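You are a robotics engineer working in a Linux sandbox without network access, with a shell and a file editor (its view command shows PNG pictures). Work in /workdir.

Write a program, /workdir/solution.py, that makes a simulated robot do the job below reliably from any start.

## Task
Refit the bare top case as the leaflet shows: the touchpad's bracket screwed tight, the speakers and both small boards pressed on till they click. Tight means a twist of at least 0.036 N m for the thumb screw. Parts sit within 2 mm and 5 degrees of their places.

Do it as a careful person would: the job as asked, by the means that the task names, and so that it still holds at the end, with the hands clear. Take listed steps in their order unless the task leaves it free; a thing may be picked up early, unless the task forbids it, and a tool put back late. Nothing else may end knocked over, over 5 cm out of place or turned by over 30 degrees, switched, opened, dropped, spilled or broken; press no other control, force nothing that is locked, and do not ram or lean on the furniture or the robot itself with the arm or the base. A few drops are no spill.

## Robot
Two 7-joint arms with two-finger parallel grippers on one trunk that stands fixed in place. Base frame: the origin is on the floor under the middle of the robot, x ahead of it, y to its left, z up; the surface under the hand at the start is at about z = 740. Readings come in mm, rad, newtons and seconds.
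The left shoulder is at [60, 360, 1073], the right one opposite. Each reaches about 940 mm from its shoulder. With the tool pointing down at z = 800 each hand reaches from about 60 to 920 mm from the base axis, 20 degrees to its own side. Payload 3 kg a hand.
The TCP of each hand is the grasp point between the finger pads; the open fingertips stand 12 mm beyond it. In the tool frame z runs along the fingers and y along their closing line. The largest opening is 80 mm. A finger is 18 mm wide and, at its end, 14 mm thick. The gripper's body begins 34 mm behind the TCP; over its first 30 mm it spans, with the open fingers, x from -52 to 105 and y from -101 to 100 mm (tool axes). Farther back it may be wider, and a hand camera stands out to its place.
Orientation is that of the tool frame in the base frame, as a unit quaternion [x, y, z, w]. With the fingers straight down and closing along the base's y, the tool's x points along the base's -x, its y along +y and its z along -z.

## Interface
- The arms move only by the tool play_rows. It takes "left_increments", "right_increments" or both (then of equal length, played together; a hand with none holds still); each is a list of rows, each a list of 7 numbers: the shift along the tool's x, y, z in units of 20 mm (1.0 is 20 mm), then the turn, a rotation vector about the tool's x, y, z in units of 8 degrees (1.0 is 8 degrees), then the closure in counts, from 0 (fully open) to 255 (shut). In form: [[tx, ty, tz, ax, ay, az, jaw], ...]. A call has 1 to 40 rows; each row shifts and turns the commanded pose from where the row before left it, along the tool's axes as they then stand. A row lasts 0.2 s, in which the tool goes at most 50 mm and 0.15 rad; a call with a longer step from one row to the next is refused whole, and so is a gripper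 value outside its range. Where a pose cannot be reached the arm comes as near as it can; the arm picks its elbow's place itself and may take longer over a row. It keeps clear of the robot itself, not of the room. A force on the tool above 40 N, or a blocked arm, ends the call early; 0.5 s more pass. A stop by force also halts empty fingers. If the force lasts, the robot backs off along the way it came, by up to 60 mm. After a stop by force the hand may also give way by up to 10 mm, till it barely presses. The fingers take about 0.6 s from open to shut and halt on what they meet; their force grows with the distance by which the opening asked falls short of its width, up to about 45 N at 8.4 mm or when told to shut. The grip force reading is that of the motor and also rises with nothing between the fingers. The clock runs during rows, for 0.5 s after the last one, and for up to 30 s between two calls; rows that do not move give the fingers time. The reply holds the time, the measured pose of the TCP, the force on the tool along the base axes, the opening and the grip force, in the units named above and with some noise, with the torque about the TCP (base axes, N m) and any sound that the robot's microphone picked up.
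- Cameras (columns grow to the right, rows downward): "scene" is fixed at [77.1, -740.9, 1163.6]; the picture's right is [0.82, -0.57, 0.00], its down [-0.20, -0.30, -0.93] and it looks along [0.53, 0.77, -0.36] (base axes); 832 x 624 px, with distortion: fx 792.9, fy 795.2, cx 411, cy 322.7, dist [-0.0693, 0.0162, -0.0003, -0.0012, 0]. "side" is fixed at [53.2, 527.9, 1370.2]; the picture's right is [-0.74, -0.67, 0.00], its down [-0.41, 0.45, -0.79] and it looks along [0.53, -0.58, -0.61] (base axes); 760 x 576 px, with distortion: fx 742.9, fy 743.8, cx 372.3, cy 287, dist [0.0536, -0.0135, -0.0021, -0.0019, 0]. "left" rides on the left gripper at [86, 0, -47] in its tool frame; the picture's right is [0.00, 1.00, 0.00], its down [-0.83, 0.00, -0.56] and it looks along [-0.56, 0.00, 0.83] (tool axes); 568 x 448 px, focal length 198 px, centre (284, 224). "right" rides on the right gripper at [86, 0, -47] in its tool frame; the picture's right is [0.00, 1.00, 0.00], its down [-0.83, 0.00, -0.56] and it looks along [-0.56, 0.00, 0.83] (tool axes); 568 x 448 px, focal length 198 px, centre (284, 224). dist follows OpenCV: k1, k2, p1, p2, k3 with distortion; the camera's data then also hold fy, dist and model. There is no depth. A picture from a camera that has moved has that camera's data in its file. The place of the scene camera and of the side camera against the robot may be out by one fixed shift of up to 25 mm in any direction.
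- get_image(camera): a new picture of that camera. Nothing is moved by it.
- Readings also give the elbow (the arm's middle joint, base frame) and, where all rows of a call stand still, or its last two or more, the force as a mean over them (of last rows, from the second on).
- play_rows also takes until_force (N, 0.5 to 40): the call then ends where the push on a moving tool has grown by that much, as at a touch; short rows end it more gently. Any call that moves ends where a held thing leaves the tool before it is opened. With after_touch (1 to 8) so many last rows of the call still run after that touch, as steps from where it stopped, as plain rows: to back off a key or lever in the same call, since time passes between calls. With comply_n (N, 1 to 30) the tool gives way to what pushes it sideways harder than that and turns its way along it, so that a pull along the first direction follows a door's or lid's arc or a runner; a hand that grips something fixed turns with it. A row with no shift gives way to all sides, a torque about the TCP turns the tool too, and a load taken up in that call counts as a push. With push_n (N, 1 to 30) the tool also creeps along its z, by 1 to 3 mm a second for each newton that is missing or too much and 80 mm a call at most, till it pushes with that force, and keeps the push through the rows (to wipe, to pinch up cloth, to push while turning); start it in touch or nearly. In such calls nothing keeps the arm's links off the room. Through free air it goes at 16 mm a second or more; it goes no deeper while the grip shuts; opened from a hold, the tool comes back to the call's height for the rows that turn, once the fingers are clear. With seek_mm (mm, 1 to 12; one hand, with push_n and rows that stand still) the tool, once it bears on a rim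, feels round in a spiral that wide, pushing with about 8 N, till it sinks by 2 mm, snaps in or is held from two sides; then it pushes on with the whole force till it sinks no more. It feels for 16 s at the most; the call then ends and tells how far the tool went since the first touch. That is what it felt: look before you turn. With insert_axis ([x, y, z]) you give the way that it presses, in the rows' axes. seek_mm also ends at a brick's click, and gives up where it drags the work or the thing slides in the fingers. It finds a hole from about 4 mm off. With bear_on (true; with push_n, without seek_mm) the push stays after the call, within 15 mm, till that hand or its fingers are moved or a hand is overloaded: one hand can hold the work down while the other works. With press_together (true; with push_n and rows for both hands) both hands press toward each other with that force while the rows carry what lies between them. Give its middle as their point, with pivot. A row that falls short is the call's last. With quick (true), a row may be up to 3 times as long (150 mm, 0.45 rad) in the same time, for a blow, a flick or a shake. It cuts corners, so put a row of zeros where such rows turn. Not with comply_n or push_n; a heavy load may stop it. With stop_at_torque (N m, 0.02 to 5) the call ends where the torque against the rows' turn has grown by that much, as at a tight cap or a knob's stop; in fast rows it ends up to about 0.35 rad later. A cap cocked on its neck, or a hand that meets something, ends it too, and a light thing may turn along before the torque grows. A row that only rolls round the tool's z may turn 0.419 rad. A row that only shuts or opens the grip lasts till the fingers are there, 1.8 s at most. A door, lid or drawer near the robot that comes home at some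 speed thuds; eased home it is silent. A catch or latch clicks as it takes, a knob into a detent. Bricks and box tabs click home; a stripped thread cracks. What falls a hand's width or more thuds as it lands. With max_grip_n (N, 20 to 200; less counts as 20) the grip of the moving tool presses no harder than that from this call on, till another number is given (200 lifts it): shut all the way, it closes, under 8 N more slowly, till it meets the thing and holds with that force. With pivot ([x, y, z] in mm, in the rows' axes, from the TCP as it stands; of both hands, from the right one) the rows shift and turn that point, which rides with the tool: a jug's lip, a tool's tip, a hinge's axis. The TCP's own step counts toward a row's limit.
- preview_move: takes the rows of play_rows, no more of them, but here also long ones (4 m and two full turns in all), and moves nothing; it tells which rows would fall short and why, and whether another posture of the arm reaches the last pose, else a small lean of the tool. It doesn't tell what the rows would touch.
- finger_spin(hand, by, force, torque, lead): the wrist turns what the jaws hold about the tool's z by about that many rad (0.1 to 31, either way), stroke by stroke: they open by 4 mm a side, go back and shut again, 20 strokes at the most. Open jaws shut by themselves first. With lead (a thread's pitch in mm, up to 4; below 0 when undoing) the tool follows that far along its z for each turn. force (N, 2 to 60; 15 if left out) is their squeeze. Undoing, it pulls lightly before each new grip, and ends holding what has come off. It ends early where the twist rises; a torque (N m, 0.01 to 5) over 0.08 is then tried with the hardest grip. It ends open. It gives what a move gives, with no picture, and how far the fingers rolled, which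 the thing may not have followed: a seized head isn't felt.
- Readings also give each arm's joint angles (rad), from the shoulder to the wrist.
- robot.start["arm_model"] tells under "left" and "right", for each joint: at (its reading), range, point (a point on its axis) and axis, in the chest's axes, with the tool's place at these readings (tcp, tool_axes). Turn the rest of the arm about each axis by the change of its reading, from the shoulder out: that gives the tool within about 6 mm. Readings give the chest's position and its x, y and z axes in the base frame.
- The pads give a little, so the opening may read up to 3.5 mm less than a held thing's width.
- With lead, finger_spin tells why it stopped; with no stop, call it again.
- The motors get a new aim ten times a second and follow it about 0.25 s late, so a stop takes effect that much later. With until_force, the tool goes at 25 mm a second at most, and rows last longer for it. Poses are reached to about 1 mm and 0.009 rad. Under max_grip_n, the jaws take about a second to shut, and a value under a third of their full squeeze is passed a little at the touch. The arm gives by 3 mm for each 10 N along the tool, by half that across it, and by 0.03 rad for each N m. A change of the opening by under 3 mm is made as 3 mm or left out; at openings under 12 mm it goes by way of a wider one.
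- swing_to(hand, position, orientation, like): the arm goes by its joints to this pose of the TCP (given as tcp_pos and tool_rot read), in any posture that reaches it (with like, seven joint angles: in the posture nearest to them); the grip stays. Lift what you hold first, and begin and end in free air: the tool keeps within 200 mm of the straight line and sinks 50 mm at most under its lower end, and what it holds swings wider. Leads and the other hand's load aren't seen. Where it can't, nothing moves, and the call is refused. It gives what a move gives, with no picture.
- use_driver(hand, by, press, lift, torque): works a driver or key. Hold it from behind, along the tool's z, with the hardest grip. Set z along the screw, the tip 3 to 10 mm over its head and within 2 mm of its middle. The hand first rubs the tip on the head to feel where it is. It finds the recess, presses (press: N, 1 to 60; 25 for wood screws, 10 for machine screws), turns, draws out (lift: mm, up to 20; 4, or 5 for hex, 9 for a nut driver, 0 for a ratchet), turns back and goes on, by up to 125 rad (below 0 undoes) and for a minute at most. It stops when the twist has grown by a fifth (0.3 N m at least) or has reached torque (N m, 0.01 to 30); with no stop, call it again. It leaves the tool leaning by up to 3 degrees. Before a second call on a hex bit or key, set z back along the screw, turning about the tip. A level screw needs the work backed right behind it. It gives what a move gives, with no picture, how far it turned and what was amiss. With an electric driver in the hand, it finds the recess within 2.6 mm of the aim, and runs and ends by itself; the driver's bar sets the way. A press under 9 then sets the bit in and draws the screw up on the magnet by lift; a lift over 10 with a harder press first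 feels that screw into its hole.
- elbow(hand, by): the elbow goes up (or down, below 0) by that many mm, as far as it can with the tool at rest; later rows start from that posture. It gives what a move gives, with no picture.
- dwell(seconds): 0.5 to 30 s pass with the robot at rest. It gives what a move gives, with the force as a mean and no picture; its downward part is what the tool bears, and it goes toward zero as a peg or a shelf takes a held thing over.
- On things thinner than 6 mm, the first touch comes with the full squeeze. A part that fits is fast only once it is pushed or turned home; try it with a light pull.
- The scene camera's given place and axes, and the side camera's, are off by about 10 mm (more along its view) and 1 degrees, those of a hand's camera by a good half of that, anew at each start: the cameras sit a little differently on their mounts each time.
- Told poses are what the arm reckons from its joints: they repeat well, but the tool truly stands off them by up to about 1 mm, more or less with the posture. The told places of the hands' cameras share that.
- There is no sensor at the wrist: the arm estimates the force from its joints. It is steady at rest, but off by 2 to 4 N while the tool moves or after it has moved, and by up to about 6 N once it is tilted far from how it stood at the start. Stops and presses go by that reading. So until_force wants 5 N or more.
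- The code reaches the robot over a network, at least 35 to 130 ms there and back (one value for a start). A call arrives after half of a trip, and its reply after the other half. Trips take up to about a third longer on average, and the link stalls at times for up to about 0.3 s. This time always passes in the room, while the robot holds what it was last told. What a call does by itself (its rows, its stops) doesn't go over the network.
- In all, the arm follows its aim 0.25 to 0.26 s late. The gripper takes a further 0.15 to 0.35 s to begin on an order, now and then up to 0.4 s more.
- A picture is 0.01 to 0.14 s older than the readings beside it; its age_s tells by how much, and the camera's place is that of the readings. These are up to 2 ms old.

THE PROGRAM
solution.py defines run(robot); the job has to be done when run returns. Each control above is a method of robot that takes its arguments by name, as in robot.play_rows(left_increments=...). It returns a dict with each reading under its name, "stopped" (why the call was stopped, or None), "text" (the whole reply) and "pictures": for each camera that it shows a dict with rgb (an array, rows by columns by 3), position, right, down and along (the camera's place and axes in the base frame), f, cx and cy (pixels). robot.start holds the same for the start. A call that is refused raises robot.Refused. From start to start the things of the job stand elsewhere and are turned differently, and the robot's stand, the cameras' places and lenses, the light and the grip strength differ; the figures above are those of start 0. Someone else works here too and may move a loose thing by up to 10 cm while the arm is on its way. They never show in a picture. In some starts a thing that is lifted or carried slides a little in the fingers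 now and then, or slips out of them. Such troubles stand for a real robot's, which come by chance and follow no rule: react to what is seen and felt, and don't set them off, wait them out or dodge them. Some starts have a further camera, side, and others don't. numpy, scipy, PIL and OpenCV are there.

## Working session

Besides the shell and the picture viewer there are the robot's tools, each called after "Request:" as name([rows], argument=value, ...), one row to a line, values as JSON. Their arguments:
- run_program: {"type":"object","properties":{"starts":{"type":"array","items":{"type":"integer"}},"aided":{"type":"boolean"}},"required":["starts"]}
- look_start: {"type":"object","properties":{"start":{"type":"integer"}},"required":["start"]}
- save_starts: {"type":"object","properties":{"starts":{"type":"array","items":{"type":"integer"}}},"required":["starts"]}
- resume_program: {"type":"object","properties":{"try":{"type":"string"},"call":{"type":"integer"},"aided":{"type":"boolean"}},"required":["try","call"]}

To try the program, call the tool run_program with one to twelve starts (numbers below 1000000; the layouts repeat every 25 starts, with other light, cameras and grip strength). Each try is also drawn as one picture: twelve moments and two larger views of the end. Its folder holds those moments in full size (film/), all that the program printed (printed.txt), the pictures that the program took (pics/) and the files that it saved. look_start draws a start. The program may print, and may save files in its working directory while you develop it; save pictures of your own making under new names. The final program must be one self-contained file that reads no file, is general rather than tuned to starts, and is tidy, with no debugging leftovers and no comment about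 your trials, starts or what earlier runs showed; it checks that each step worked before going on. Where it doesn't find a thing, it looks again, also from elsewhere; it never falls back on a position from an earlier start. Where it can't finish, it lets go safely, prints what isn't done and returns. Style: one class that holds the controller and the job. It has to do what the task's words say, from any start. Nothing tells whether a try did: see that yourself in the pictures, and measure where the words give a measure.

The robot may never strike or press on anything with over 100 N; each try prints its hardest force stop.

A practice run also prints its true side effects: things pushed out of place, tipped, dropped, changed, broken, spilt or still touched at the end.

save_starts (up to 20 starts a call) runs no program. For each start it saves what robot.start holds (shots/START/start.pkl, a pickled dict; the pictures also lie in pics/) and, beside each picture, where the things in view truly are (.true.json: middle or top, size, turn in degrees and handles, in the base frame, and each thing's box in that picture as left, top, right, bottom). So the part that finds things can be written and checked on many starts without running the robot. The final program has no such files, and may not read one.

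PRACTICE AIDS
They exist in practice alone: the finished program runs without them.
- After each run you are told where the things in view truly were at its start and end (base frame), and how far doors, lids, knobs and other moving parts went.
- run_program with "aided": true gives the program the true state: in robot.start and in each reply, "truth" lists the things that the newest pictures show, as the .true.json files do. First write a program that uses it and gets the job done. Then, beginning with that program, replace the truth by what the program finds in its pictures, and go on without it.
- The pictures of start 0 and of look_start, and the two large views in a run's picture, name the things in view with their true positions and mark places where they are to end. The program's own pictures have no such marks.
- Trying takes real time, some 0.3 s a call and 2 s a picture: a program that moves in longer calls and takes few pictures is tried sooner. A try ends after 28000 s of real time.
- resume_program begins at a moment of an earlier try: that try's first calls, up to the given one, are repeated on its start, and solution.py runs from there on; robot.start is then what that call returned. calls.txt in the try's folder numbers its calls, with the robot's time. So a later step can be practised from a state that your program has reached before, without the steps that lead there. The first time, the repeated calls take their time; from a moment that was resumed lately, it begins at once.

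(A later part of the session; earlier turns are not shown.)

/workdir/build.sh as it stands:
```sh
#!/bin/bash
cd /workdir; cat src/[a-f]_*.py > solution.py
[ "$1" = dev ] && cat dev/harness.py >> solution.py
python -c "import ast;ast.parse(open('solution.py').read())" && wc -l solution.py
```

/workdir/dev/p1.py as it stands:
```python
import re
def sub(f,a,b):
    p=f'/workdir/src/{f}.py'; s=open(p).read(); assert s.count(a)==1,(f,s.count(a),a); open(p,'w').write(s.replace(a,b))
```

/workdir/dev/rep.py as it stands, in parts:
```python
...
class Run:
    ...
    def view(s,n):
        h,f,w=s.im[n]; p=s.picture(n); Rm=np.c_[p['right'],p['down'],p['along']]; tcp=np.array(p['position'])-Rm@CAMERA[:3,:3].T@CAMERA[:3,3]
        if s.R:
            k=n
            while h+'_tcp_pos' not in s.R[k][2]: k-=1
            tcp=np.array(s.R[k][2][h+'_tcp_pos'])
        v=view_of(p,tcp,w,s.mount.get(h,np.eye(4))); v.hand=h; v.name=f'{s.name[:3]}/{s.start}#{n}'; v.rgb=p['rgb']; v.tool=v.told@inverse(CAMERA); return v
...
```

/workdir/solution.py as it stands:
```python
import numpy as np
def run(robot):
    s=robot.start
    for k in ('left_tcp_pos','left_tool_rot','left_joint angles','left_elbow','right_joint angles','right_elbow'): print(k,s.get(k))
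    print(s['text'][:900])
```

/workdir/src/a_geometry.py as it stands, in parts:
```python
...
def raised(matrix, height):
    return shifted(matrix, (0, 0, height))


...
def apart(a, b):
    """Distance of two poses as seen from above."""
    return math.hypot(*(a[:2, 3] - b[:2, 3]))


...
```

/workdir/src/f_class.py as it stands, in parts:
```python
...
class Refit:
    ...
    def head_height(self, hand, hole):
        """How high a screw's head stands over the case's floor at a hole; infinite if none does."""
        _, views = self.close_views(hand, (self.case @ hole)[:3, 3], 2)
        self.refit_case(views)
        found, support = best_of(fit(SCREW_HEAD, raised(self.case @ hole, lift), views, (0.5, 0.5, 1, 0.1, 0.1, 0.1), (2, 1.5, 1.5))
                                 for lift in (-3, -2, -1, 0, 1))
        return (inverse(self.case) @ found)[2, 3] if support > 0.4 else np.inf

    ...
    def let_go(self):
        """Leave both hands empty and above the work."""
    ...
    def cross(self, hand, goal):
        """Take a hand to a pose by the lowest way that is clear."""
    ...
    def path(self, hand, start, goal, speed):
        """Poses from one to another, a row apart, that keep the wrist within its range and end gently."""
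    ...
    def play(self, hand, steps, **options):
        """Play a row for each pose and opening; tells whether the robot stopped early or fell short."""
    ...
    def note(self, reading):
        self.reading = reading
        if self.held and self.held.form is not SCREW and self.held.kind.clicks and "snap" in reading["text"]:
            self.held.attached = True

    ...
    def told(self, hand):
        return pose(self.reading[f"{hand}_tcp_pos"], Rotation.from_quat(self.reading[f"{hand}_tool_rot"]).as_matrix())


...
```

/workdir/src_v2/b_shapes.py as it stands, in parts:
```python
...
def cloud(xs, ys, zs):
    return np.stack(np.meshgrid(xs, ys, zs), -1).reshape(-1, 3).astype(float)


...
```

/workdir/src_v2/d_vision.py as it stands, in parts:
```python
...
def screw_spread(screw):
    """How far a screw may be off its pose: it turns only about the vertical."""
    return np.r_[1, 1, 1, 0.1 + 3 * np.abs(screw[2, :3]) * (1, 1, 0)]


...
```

```bash
cd /workdir; cat src/a_geometry.py src/c_models.py src/e_grips.py
```

```text
"""Refit a laptop's top case with two arms, guided by the cameras on their hands."""
import math
from functools import partial
from itertools import product
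from types import SimpleNamespace as Record

import cv2
import numpy as np
from scipy import fft
from scipy.optimize import least_squares
from scipy.spatial.transform import Rotation


# ---------------------------------------------------------------- poses (mm, degrees)

def turn(*vector):
    """Rotation matrix of a rotation vector."""
    return cv2.Rodrigues(np.radians(np.array(vector, float)))[0]


def pose(position=(0, 0, 0), rotation=np.eye(3)):
    matrix = np.eye(4)
    matrix[:3, :3], matrix[:3, 3] = rotation, position
    return matrix


def level(x, y, z, yaw=0):
    return pose((x, y, z), turn(0, 0, yaw))


def tipped(angle):
    return pose(rotation=turn(0, angle, 0))


def nudge(six):
    """Pose of a shift and a rotation vector."""
    return pose(six[:3], turn(*six[3:6]))


def six_of(matrix):
    return np.r_[matrix[:3, 3], Rotation.from_matrix(matrix[:3, :3]).as_rotvec(degrees=True)]


def inverse(matrix):
    return pose(-matrix[:3, 3] @ matrix[:3, :3], matrix[:3, :3].T)


def moved(matrix, points):
    return np.asarray(points, float) @ matrix[:3, :3].T + matrix[:3, 3]


def carried(matrices, points):
    """The same points at each of several poses."""
    matrices = np.asarray(matrices)
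    return points @ matrices[:, :3, :3].transpose(0, 2, 1) + matrices[:, None, :3, 3]


def shifted(matrix, shift):
    return pose(shift) @ matrix


def raised(matrix, height):
    return shifted(matrix, (0, 0, height))


def heading(matrix):
    return math.degrees(math.atan2(matrix[1, 0] - matrix[0, 1], matrix[0, 0] + matrix[1, 1]))


def tilt(matrix):
    return math.degrees(math.acos(np.clip(matrix[2, 2], -1, 1)))


def wrapped(angle, period=360):
    return (angle + period / 2) % period - period / 2


def apart(a, b):
    """Distance of two poses as seen from above."""
    return math.hypot(*(a[:2, 3] - b[:2, 3]))


def around(matrix, radius):
    """The square area (x from, x to, y from, y to) about a pose."""
    x, y = matrix[:2, 3]
    return x - radius, x + radius, y - radius, y + radius


# ---------------------------------------------------------------- the case, the job board and the parts
# The case's frame lies in the middle of its floor, x toward the keyboard. A part's frame lies in the
# middle of its bottom, y along it; a screw's in the middle of its head, z away from the shank.

BOTH = (-1, 1)
BENCH_HEIGHT = 740
BENCH, MAT = -12.5, -4.5
WINDOW_X = -50.15
HOLES = [(WINDOW_X + x, y) for y in (54.5, -54.5) for x in (18, -18)]
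PINS = [(WINDOW_X, 54.5), (WINDOW_X, -54.5), (46, 78), (46, -78), (-31, 122), (-31, 88), (-31, -84), (-31, -126),
        (-69, 131.7), (-69, 78.3), (-69, -78.3), (-69, -131.7)]

CASE = shape(mark(outline(35.95, 0, 44.03, 131.05, 0.5, step=4), outline(16.48, -1.27, 17.85, 66.9, 0.9, step=3),
                  outline(66.67, 43.25, 6.5, 9.3, 0.9), outline(WINDOW_X, 0, 22.35, 41.4, 0, 1, 3),
                  outline(0, 0, 93.6, 143.6, 3.7, -1, 5), *[circle(*hole, 3.5, 2.7, -1, 16) for hole in HOLES],
                  *[circle(*hole, 1.25, 2.7, 0, 8) for hole in HOLES]))
GROUND = shape(solid(0, 0, 2000, 2000, -99, BENCH), solid(-35, 0, 170, 390, -99, MAT),
               solid(-83, 0, 10.6, 143.6, -99, 0), solid(32.9, 0, 60.7, 143.6, -99, 0.5),
               *[solid(0, side * 92.5, 93.6, 51.1, -99, 0) for side in BOTH])
FIXTURES = shape(*[solid(side * 91, 0, 3, 144, MAT, 3.7) for side in BOTH],
                 *[solid(0, side * 142.5, 94, 1.5, MAT, 3.7) for side in BOTH],
                 *[solid(i * 88, j * 140, 12, 14, MAT, 3) for i in BOTH for j in BOTH],
                 *[solid(*pin, 1.5, 1.5, 0, 9, 1) for pin in PINS], *[solid(*hole, 3.5, 3.5, 0, 2.7, 1) for hole in HOLES],
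                 solid(75, -248, 10, 65, MAT, 8), solid(50, 237, 13, 25, MAT, 4), solid(-45, 250, 17, 36, MAT, 4),
                 solid(-106.7, -225, 14, 9, MAT, 4), solid(-103.3, -325, 14, 9, MAT, 4), solid(120, 330, 14, 43, MAT, 42),
                 solid(0, 750, 400, 300, BENCH, 120), solid(0, -820, 400, 300, BENCH, 60))
LEAFLET = shape(mark(line((0, -210, 0), (0, 210, 0), step=6),
                     *[line((0, side * 210, 0), (135, side * 210, 265), step=6) for side in BOTH]))
LEAFLET_ROOM, UNSEEN_LEAFLET_ROOM = (
    shape(*[solid(94 + z / 2, 0, 100, half, z, z + 10) for z in range(0, 280, 10)]) for half in (245, 400))

SCREW = shape(drum(0, 0, 4.8, -3.3, 3.3, 28), drum(0, 0, 1.15, -7.7, -3.3, 4), flanks=True)
SCREW_HEAD = shape(drum(0, 0, 4.8, -3.3, 3.3, 28), flanks=True)
THUMB_SCREW = Record(form=SCREW, depth=2)
UPRIGHT, LEANING, LYING, UPSIDE_DOWN = 0, 46, 90, 180
SCREW_HEIGHT = {UPRIGHT: 7.7, LEANING: 5.9, LYING: 4.9, UPSIDE_DOWN: 3.4}
SCREW_STARTED, SCREW_TIGHT = 10.5, 7.5

# Of each part: the height of its main edges; where along it, from which sides, how wide and how far
# above its bottom the fingers take it; and how far it sinks onto its place from the first possible touch.
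TOUCHPAD = Record(
    form=shape(plate(0, 0, 26, 46, 4.2, 5.2, 3), plate(0, 0, 18.05, 36.05, 5.2, 6.3, 3),
               block(0, 18, 6.9, 6.9, 6.3, 15), solid(0, 0, 22, 41, 0, 4)),
    plane=5.5, grips=[18], yaws=(0, 90, 180, 270), width=14, tip=8.5, depth=4.5, symmetric=False, clicks=False)
BRACKET = Record(
    form=shape(plate(0, 0, 27, 60.9, 0, 1.1, 4), *[flange(side * 26.3, 30, 1.1, 6.8) for side in BOTH],
               mark(outline(0, 18, 9.9, 9.9, 1.1), outline(0, -18.1, 2.1, 18.1, 1.1, step=3),
                    *[circle(x, y, 1.9 if x else 1.6, 1.1) for x in (-18, 0, 18) for y in (-54.45, 54.45)])),
    plane=1, grips=[0, -15, 15], yaws=(90, 270), width=54, tip=2.2, depth=8.5, symmetric=False, clicks=False)
SPEAKER = Record(
    form=shape(block(0, 0, 8.15, 21.55, 0, 9.15), *[solid(0, side * 26.8, 5.4, 5.4, 0, 2.6, 1) for side in BOTH],
               mark(stadium(6, 7.15, 9.15), stadium(3.3, 7.15, 9.15),
                    *[circle(0, side * 26.8, radius, 2.65) for side in BOTH for radius in (1.9, 5.4)])),
    plane=9, grips=[0], yaws=(90, 270), width=16.5, tip=4.4, depth=8, symmetric=True, clicks=True)
POWER_BOARD = Record(
    form=shape(plate(0, 0, 9.05, 22, 0.8, 1.2), block(0, 4.45, 6, 6.5, 1.2, 8.8), plate(0, -7.8, 2.7, 2.7, 2.6, 4.2),
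               mark(*[circle(0, side * 17.05, 1.9, 1.2) for side in BOTH])),
    plane=2, grips=[4.45], yaws=(90, 270), width=12, tip=3.2, depth=6.5, symmetric=False, clicks=True)
PORT_BOARD = Record(
    form=shape(plate(0, 0, 12, 26, 0.8, 1.2), block(0, -6.7, 6.35, 7.6, 1.2, 8.2), block(0, 10.95, 7, 3, 1.2, 5),
               mark(*[circle(0, side * 21, 1.9, 1.2) for side in BOTH])),
    plane=2, grips=[-6.7], yaws=(90, 270), width=13, tip=3.2, depth=6.5, symmetric=False, clicks=True)
BAR = Record(
    form=shape(plate(0, 0, 7.85, 84.8, 0, 1.3, 4), *[flange(side * 7.4, 59.8, 1.3, 7.4) for side in BOTH],
               mark(*[circle(0, side * 77.9, 2.1, 1.3, count=16) for side in BOTH])),
    plane=1, grips=[0, -25, 25, -45, 45], yaws=(90, 270), width=16, tip=2.4, depth=8, symmetric=True, clicks=False)

STEPS_BEFORE_SCREWS = [("touchpad", TOUCHPAD, (WINDOW_X, 0, -3.8)), ("bracket", BRACKET, (WINDOW_X, 0, 2.7))]
STEPS_AFTER_SCREWS = [("left speaker", SPEAKER, (-69, 105, 0.2)), ("right speaker", SPEAKER, (-69, -105, 0.2)),
                      ("power button board", POWER_BOARD, (-31.1, 105, 2)), ("port board", PORT_BOARD, (-31.1, -105, 2)),
                      ("support bar", BAR, (45.95, 0, 1))]


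# ---------------------------------------------------------------- the hands

SIDE = {"left": 1, "right": -1}
OTHER = {"left": "right", "right": "left"}
DOWN = np.diag([-1.0, 1, -1])
FINGERTIP = 12.3
LEANS = (0, -8, -15, -20, 10, 20, 25, 30, 38, 46)
CAMERA = pose((86, 0, -47), np.array([[0, -0.8269, -0.5623], [1, 0, 0], [0, -0.5623, 0.8269]]))


def pointing(yaw, lean=0):
    """The tool's rotation: straight down, leant about the closing line, and turned about the vertical."""
    return turn(0, 0, yaw) @ turn(0, lean, 0) @ DOWN


def hand_points(closed, opened):
    """Points on the hand, in the tool's frame, while the jaws move between two openings."""
    inner, outer = closed / 2, opened / 2 + 14
    pad = np.linspace(inner, outer, math.ceil((outer - inner) / 3) + 1)
    finger = np.vstack([cloud(np.linspace(-9, 9, 7), pad, [FINGERTIP]), cloud((-9, 0, 9), (inner, outer), (7, 0)),
                        cloud((-11, 11), [outer + 5], [-8]), cloud((-12, 12), [outer + 16], [-20])])
    body = np.vstack([cloud((-26, 0, 26), np.linspace(-101, 101, 11), [-36]), cloud((-34, 34), (-101, 0, 101), [-95])])
    camera = np.vstack([cloud([101], (-16, 16), [-36]), cloud([114], (-16, 16), [-62])])
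    return np.vstack([finger, finger * (1, -1, 1), body, camera, circle(0, 0, 90, -115, count=12)[:, :3],
                      circle(0, 0, 100, -200, count=12)[:, :3]])


def hand_outlines(opening):
    """Corners of convex pieces that hide the room from the hand's camera."""
    pieces = [cloud((-33, 33), (-102, 102), (-33, -50))]
    for half, profile in ((10, [(-0.7, 13), (15, 13), (-0.7, -10), (19, -10)]), (12, [(16, -2), (4, -8), (20, -36), (43, -33)])):
        pieces += [[(x, side * (opening / 2 + y), z) for x in (-half, half) for y, z in profile] for side in BOTH]
    return pieces


def pads(opening):
    """The edges of the finger pads that the hand's camera sees well."""
    edges = []
    for side in BOTH:
        a, b, c = side * (opening / 2 + np.array([0, 9, 14]))
        edges += [line((9.1, a, 9.7), (9.1, c, 9.7), step=0.5), line((9.1, b, -5), (9.1, b, 9.7), step=0.7),
                  line((9.1, c, -3), (9.1, c, 9.7), step=0.7), line((-9.4, a, -5), (-9.4, b, -5), step=0.5)]
    return shape(mark(*edges))


# ---------------------------------------------------------------- grips
# A grip is the tool's pose in a thing's frame, once that frame is spun about its z: as symmetry allows,
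# or as the closing jaws will turn the thing.

def grip(tool, width, opening, spin=np.eye(4), cost=0.0, entry=0):
    """entry is how far back along its x the tool comes down before it slides to the grip."""
    return Record(tool=tool, width=width, opening=opening, spin=spin, cost=cost, entry=entry)


def part_grips(kind, skews=(0,)):
    grips = []
    for along, yaw, lean, skew in product(kind.grips, kind.yaws, LEANS, skews):
        rotation = pointing(yaw, lean)
        middle = rotation @ (-np.clip(lean / 4, -4, 6), 0, FINGERTIP)
        corner = rotation @ (-9 * np.sign(lean), 0, FINGERTIP)
        tool = pose((-middle[0], along - middle[1], kind.tip - corner[2]), rotation)
        spin, cost = level(0, along, 0, skew) @ level(0, -along, 0), abs(along - kind.grips[0]) / 20 + abs(skew) / 5
        grips.append(grip(tool, kind.width, kind.width + (14 if skew else 8), spin, cost))
    return grips


def screw_tool(angle, yaw, lean, aside, reach):
    """The tool at a tipped screw: its head lies aside along the tool's x, and the fingertips reach past it."""
    rotation = turn(0, -angle, 0) @ pointing(yaw, lean)
    return pose(-rotation @ (aside, 0, FINGERTIP - reach), rotation)


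def driving_grips():
    return [grip(screw_tool(UPRIGHT, 0, 0, 0, 1.6), 9.6, 14, level(0, 0, 0, spin)) for spin in range(0, 360, 15)]


def head_grips(angle, squarely=False):
    """Grips on a screw's head; squarely is across the plane in which it is tipped."""
    turns = [(0, yaw) if angle % 180 else (yaw, 0) for yaw in range(0, 360, 180 if squarely else 15)]
    grips, most = [], 3.5 if angle % 180 else 1.6
    for (spin, yaw), lean, aside in product(turns, LEANS, (0, -3, 3, -5, 5, -7, 7)):
        corner = (9 + aside * np.sign(lean)) * math.sin(math.radians(abs(lean)))
        reach = min(most, (SCREW_HEIGHT[angle] - 1.3 - corner) / math.cos(math.radians(lean)))
        if reach > most - 1.1:
            cost = aside ** 2 / 9 + 2 * abs(math.sin(math.radians(2 * yaw))) + most - reach
            grips.append(grip(screw_tool(angle, yaw, lean, aside, reach), 9.6, 16, level(0, 0, 0, spin), cost))
    return grips


def shank_grips(angle):
    if angle == LYING:
        return [grip(screw_tool(LYING, 0, 0, -12.3, 3.6), 2.3, 8, entry=1.8)]
    return [grip(screw_tool(UPSIDE_DOWN, 180, 0, 0, -3.8), 2.3, 12, level(0, 0, 0, spin)) for spin in range(0, 360, 15)]


def pushers():
    """Poses of the shut fingers that push a screw's head at the origin along x."""
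    tools = []
    for (yaw, lean), aside, height in product([(90, 0), (270, 0), *product((0, 180), LEANS)], range(-10, 11, 5), (-3, -1, 1, 2.5)):
        rotation = pointing(yaw, lean)
        edge = max(cloud((-9, 9), (-14, 14), [FINGERTIP]) @ rotation.T, key=lambda corner: corner[0])
        overhang = max(0, rotation[0, 2] / rotation[2, 2] * (5 - height))
        tools.append(pose((-8.5 - overhang - edge[0], aside, height - edge[2]), rotation))
    return np.array(tools)
```

```bash
cd /workdir/dev; cat > p3.py <<'E'
from p1 import sub
sub('d_vision','''def edge_picture(view):''','''def brightened(view):
    """A view in which edges in the dark count as much as those in the light."""
    return Record(**{**vars(view), "image": 80 * np.log(view.image + 12)})


def edge_picture(view):''')
sub('d_vision','np.abs(doubled) + 12 * np.sqrt','np.abs(doubled) + 5 * np.sqrt')
sub('d_vision','''    shifts, edges = cloud(np.arange(-6, 6.1, 0.6), np.arange(-6, 6.1, 0.6), (-0.4, 0.4)), list(map(edge_picture, views))
''','''    views = list(map(brightened, views))
    shifts, edges = cloud(np.arange(-6, 6.1, 0.6), np.arange(-6, 6.1, 0.6), (-0.4, 0.4)), list(map(edge_picture, views))
''')
sub('f_class','if score < 0.55:','if score < 0.62:')
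sub('f_class','score > 0.47 and','score > 0.52 and')
sub('f_class','''        spread = screw_spread(thing.pose) if thing.form is SCREW else (2, 2, 2, 0.3, 0.3, 2)
        found, _ = fit(thing.form, thing.pose, thing.views + [view], spread, (3, 2, 1.5, 1.5), others)
        if apart(found, thing.pose) > 3 or fit(thing.form, found, [view], [0.2] * 6, (1.5, 1.5), others)[1] < 0.3:
''','''        views, spread = thing.views + [view], (2, 2, 2, 0.3, 0.3, 2)
        if thing.form is SCREW:
            views, spread = list(map(brightened, views)), screw_spread(thing.pose)
        found, _ = fit(thing.form, thing.pose, views, spread, (3, 2, 1.5, 1.5), others)
        if apart(found, thing.pose) > 3 or fit(thing.form, found, views[-1:], [0.2] * 6, (1.5, 1.5), others)[1] < 0.3:
''')
sub('f_class','''        screw.attached = self.head_height(screw.hand, hole) < SCREW_STARTED - 1.3
''','''        height = self.head_height(screw.hand, hole)
        screw.attached = tight if height is None else height < SCREW_STARTED - 1.3
''')
sub('f_class','''at a hole; infinite if none does."""''','''at a hole; None if none is seen."""''')
sub('f_class','''if support > 0.4 else np.inf''','''if support > 0.4 else None''')
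sub('f_class','''                self.let_go()
                if step():''','''                self.let_go()
                for hand in SIDE:
                    self.unwind(hand)
                if step():''')
sub('f_class','''    def travel(self, hand, goal):''','''    def unwind(self, hand):
        """Park an arm whose elbow has wandered to the side, in a posture like the one that it began with."""
        if abs(self.reading[f"{hand}_joint angles"][2]) > 1:
            parking = self.parking(hand)
            up = raised(self.aim[hand], max(1, parking[2, 3] - 60 - self.aim[hand][2, 3]))
            self.play(hand, [(tool, self.opening[hand]) for tool in self.path(hand, self.aim[hand], up, 30)])
            if self.told(hand)[2, 3] > parking[2, 3] - 110:
                self.note(self.robot.swing_to(hand=hand, position=parking[:3, 3].tolist(),
                                              orientation=Rotation.from_matrix(parking[:3, :3]).as_quat().tolist(),
                                              like=self.robot.start[f"{hand}_joint angles"]))
                self.aim[hand] = self.told(hand)

    def travel(self, hand, goal):''')
E
python p3.py; cd ..; ./build.sh dev; cat dev/t15.py | head -60; grep -n "LEAFLET\|leaflet" runs/018_start136/log.txt | head -5
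```

```text
1587 solution.py
from t11 import *
def mk(s):
    st=pickle.load(open(f'/workdir/shots/{s}/start.pkl','rb')); r=Refit(Record(start=st)); r.case=casec(s); TT=things(s)
    for t in TT:
        if t['name'] in N:
            k=N[t['name']]; r.add(k,level(*t['centre'][:2],t['foot_top_z'][0] if not t['tilt'] else t['centre'][2]-7.5,t['yaw']+90))
        if t['name']=='thumb screw':
            a={45:46}.get(t['tilt'],t['tilt']); g=surface(r.floors(),np.array(t['centre'][:2],float))
            r.add(THUMB_SCREW,level(*t['centre'][:2],g+SCREW_HEIGHT[a],t['yaw'])@tipped(a))
    r.leaflet=Record(pose=r.case@level(185,0,BENCH),form=LEAFLET_ROOM)
    return r
def d(r,p,T):
    if not p: return 'NONE'
    G=T.pose@p.grip.spin@p.grip.tool
    return f"{p.hand[0]}{p.cost:.0f}/L{tilt(G[:3,:3]@DOWN):.0f}"
def go(r,part,seat):
    o=''
    for _ in range(3):
        p=r.plan(part,part_grips(part.kind),[(r.case@seat,0)])
        if p: part.pose=r.case@seat; part.done=True; return o+d(r,p,part)
        p=r.plan(part,part_grips(part.kind),r.free_places(part,0)); o+='>'+d(r,p,part)+'>'
        if not p: return o
        part.pose=p.target
    return o+'FAIL'
def aside(r,sc):
    a=posture(sc.pose)
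    if a in(90,180) and (p:=r.plan(sc,shank_grips(a))): o='H'+d(r,p,sc); sc.pose=r.free_places(sc,0)[0][0]; return o
    if a==46 and (p:=r.plan(sc,head_grips(a,True),r.free_places(sc,0))): o='U'+d(r,p,sc); sc.pose=p.target; return o
    p=r.plan(sc,head_grips(a),r.free_places(sc,a)); o='A'+d(r,p,sc)
    sc.pose=p.target if p else r.free_places(sc,a)[0][0]
    return o
if __name__=='__main__':
  for s in map(int,sys.argv[1:]):
    r=mk(s); o=[]; t0=time.time()
    for sc in r.loose(THUMB_SCREW):
        x,y=(inverse(r.case)@sc.pose)[:2,3]
        if -105<x<5 and abs(y)<89: o.append(aside(r,sc))
    for n,k,seat in STEPS_BEFORE_SCREWS: o.append(n[:2]+':'+go(r,r.part_for(k,level(*seat)),level(*seat)))
    for h in HOLES:
        hole=level(*h,SCREW_STARTED); sc=r.screw_for(hole); t='S:'
        for _ in range(4):
            p=posture(sc.pose)==0 and r.plan(sc,driving_grips(),[(r.case@hole,0)])
            if p: t+=d(r,p,sc); break
            t+=aside(r,sc)+'>'
        else: t+='FAIL'
        sc.pose=r.case@hole; sc.done=True; o.append(t)
    for n,k,seat in STEPS_AFTER_SCREWS: o.append(n[:3]+':'+go(r,r.part_for(k,level(*seat)),level(*seat)))
    print(s,' '.join(o),round(time.time()-t0),flush=True)
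62:  61.6   find_leaflet [22]
63:  61.6    fit LEAFLET <194.0 -50.1 -12.2 y-2.0 t0.1> [22] [6] [5] -> [<191.1 -51.3 -9.1 y-2.3 t0.1> 0.84] 
64:  61.6    fit LEAFLET <169.9 -170.1 -12.2 y-10.0 t0.1> [22] [6] [5] -> [<173.5 -169.2 -12.1 y-11.4 t0.1> 0.30] 
65:  61.6    fit LEAFLET <164.0 6.9 -12.3 y8.0 t0.1> [22] [6] [5] -> [<163.5 2.9 -11.2 y9.7 t0.1> 0.30] 
66:  61.6    fit LEAFLET <215.1 192.9 -12.3 y-8.0 t0.1> [22] [6] [5] -> [<218.0 191.5 -13.2 y-7.1 t0.1> 0.34] 
```

```bash
cd /workdir/dev; cat > p3.py <<'E'
from p1 import sub
sub('f_class','''        if abs(self.reading[f"{hand}_joint angles"][2]) > 1:
            parking = self.parking(hand)
            up = raised(self.aim[hand], max(1, parking[2, 3] - 60 - self.aim[hand][2, 3]))
            self.play(hand, [(tool, self.opening[hand]) for tool in self.path(hand, self.aim[hand], up, 30)])
            if self.told''','''        if self.case is not None and abs(self.reading[f"{hand}_joint angles"][2]) > 1:
            parking = self.parking(hand)
            with suppress(RuntimeError):
                self.cross(hand, parking)
            if self.told''')
sub('a_geometry','from functools','from contextlib import suppress\nfrom functools')
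E
python p3.py; cd ..; ./build.sh dev; cd dev; time (seq 0 24 | OMP_NUM_THREADS=1 xargs -P2 -n13 python t15.py)
```

```text
1588 solution.py
13 to:l1/L0 br:l3/L0 S:l3/L0 S:l4/L0 S:r3/L0 S:r4/L0 lef:l3/L0 rig:l3/L0 pow:r1/L0 por:r2/L0 sup:r1/L0 0
14 Ar1/L0 to:l1/L0 br:l3/L0 S:l3/L0 S:l4/L0 S:Ar7/L8>l3/L0 S:r4/L0 lef:l4/L0 rig:l3/L0 pow:l2/L0 por:r2/L0 sup:l1/L0 1
15 Al8/L0 to:l1/L0 br:l3/L0 S:Hl3/L0>l3/L0 S:l4/L0 S:r3/L0 S:r4/L0 lef:l4/L0 rig:l3/L0 pow:l5/L0 por:r2/L0 sup:l1/L0 1
16 to:l7/L10 br:l3/L0 S:l3/L0 S:l4/L0 S:Ar14/L20>l3/L0 S:Ar16/L30>l4/L0 lef:l4/L0 rig:l3/L0 pow:>r1/L0>l2/L0 por:r2/L0 sup:l11/L15 1
0 Ar2/L0 Ar4/L0 Al2/L0 to:l2/L0 br:r3/L0 S:l3/L0 S:l4/L0 S:r3/L0 S:r4/L0 lef:l3/L0 rig:l3/L0 pow:r1/L0 por:r2/L0 sup:r1/L0 4
17 to:l1/L0 br:l3/L0 S:l3/L0 S:l4/L0 S:Ar5/L0>l3/L0 S:r4/L0 lef:l4/L0 rig:l3/L0 pow:l1/L0 por:r2/L0 sup:l1/L0 1
1 ANONE Ar3/L0 to:r2/L0 br:l3/L0 S:Hr3/L0>l3/L0 S:l4/L0 S:r3/L0 S:r4/L0 lef:l3/L0 rig:l3/L0 pow:r2/L0 por:r2/L0 sup:r1/L0 1
2 to:l7/L15 br:l3/L0 S:l3/L0 S:l4/L0 S:r3/L0 S:r4/L0 lef:l3/L0 rig:l3/L0 pow:r6/L8 por:r2/L0 sup:r7/L8 0
3 to:l2/L0 br:l3/L0 S:l3/L0 S:r4/L0 S:r3/L0 S:r4/L0 lef:l3/L0 rig:l3/L0 pow:r1/L0 por:r2/L0 sup:r1/L0 0
4 to:l1/L0 br:l4/L0 S:l3/L0 S:r4/L0 S:r3/L0 S:ANONE>Hl3/L0>r4/L0 lef:l3/L0 rig:r6/L0 pow:r9/L15 por:r2/L0 sup:r13/L20 0
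18 to:l2/L0 br:l3/L0 S:l3/L0 S:Al23/L38>Hr3/L0>l4/L0 S:Ar7/L0>Ur11/L0>r3/L0 S:r4/L0 lef:l3/L0 rig:l3/L0 pow:r1/L0 por:r2/L0 sup:r1/L0 2
19 to:l5/L10 br:l3/L0 S:l3/L0 S:l4/L0 S:Ar10/L20>l3/L0 S:r5/L0 lef:l4/L0 rig:l3/L0 pow:l17/L30 por:r3/L0 sup:l7/L8 1
20 to:l1/L0 br:l3/L0 S:l3/L0 S:Ar8/L0>l4/L0 S:r3/L0 S:l4/L0 lef:l3/L0 rig:l3/L0 pow:l9/L20 por:r2/L0 sup:l4/L0 1
5 Ar1/L0 Ar2/L0 to:l1/L0 br:l3/L0 S:l3/L0 S:l4/L0 S:r3/L0 S:r4/L0 lef:l3/L0 rig:l3/L0 pow:r2/L0 por:r2/L0 sup:r1/L0 2
21 to:r1/L0 br:l3/L0 S:Ar4/L0>l3/L0 S:Hr1/L0>l4/L0 S:r3/L0 S:r4/L0 lef:l3/L0 rig:l3/L0 pow:r1/L0 por:r2/L0 sup:r1/L0 1
6 to:l2/L0 br:l3/L0 S:l3/L0 S:l4/L0 S:r3/L0 S:r4/L0 lef:l3/L0 rig:l3/L0 pow:l4/L0 por:r2/L0 sup:l1/L0 0
22 to:l9/L20 br:l3/L0 S:l3/L0 S:l4/L0 S:Hr1/L0>r3/L0 S:r4/L0 lef:l3/L0 rig:l3/L0 pow:r6/L8 por:r2/L0 sup:r7/L8 0
7 to:l1/L0 br:l3/L0 S:l3/L0 S:l4/L0 S:l3/L0 S:r4/L0 lef:l4/L0 rig:l3/L0 pow:l1/L0 por:r2/L0 sup:l1/L0 0
8 to:l2/L0 br:l3/L0 S:l3/L0 S:Hl1/L0>l4/L0 S:r3/L0 S:Ar5/L0>Hr3/L0>r4/L0 lef:l3/L0 rig:l3/L0 pow:r1/L0 por:r2/L0 sup:r1/L0 1
23 Ar3/L0 to:l2/L0 br:l3/L0 S:l3/L0 S:l4/L0 S:r3/L0 S:r4/L0 lef:l3/L0 rig:l3/L0 pow:r1/L0 por:r2/L0 sup:r1/L0 1
9 Al1/L0 to:l1/L0 br:l3/L0 S:l3/L0 S:Ar6/L0>l4/L0 S:r3/L0 S:r4/L0 lef:l3/L0 rig:l3/L0 pow:l4/L0 por:r2/L0 sup:l1/L0 1
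10 to:l2/L0 br:l3/L0 S:Ar5/L0>Hr3/L0>l3/L0 S:l4/L0 S:Ar10/L8>Hr3/L0>l3/L0 S:Hr8/L0>l4/L0 lef:l3/L0 rig:l3/L0 pow:l4/L0 por:r2/L0 sup:l1/L0 1
24 Ar3/L0 Al2/L0 to:r2/L0 br:r3/L0 S:r3/L0 S:r4/L0 S:r3/L0 S:r4/L0 lef:l3/L0 rig:l3/L0 pow:r2/L0 por:r2/L0 sup:r1/L0 2
11 to:r4/L8 br:l3/L0 S:Hr1/L0>r3/L0 S:r4/L0 S:r3/L0 S:Ar5/L0>r4/L0 lef:r3/L0 rig:r3/L0 pow:r2/L0 por:r2/L0 sup:r1/L0 1
12 to:l2/L0 br:l3/L0 S:l3/L0 S:l4/L0 S:r3/L0 S:r4/L0 lef:l3/L0 rig:l3/L0 pow:r2/L0 por:r2/L0 sup:r1/L0 0
real	0m13.403s
user	0m25.296s
sys	0m0.351s
```

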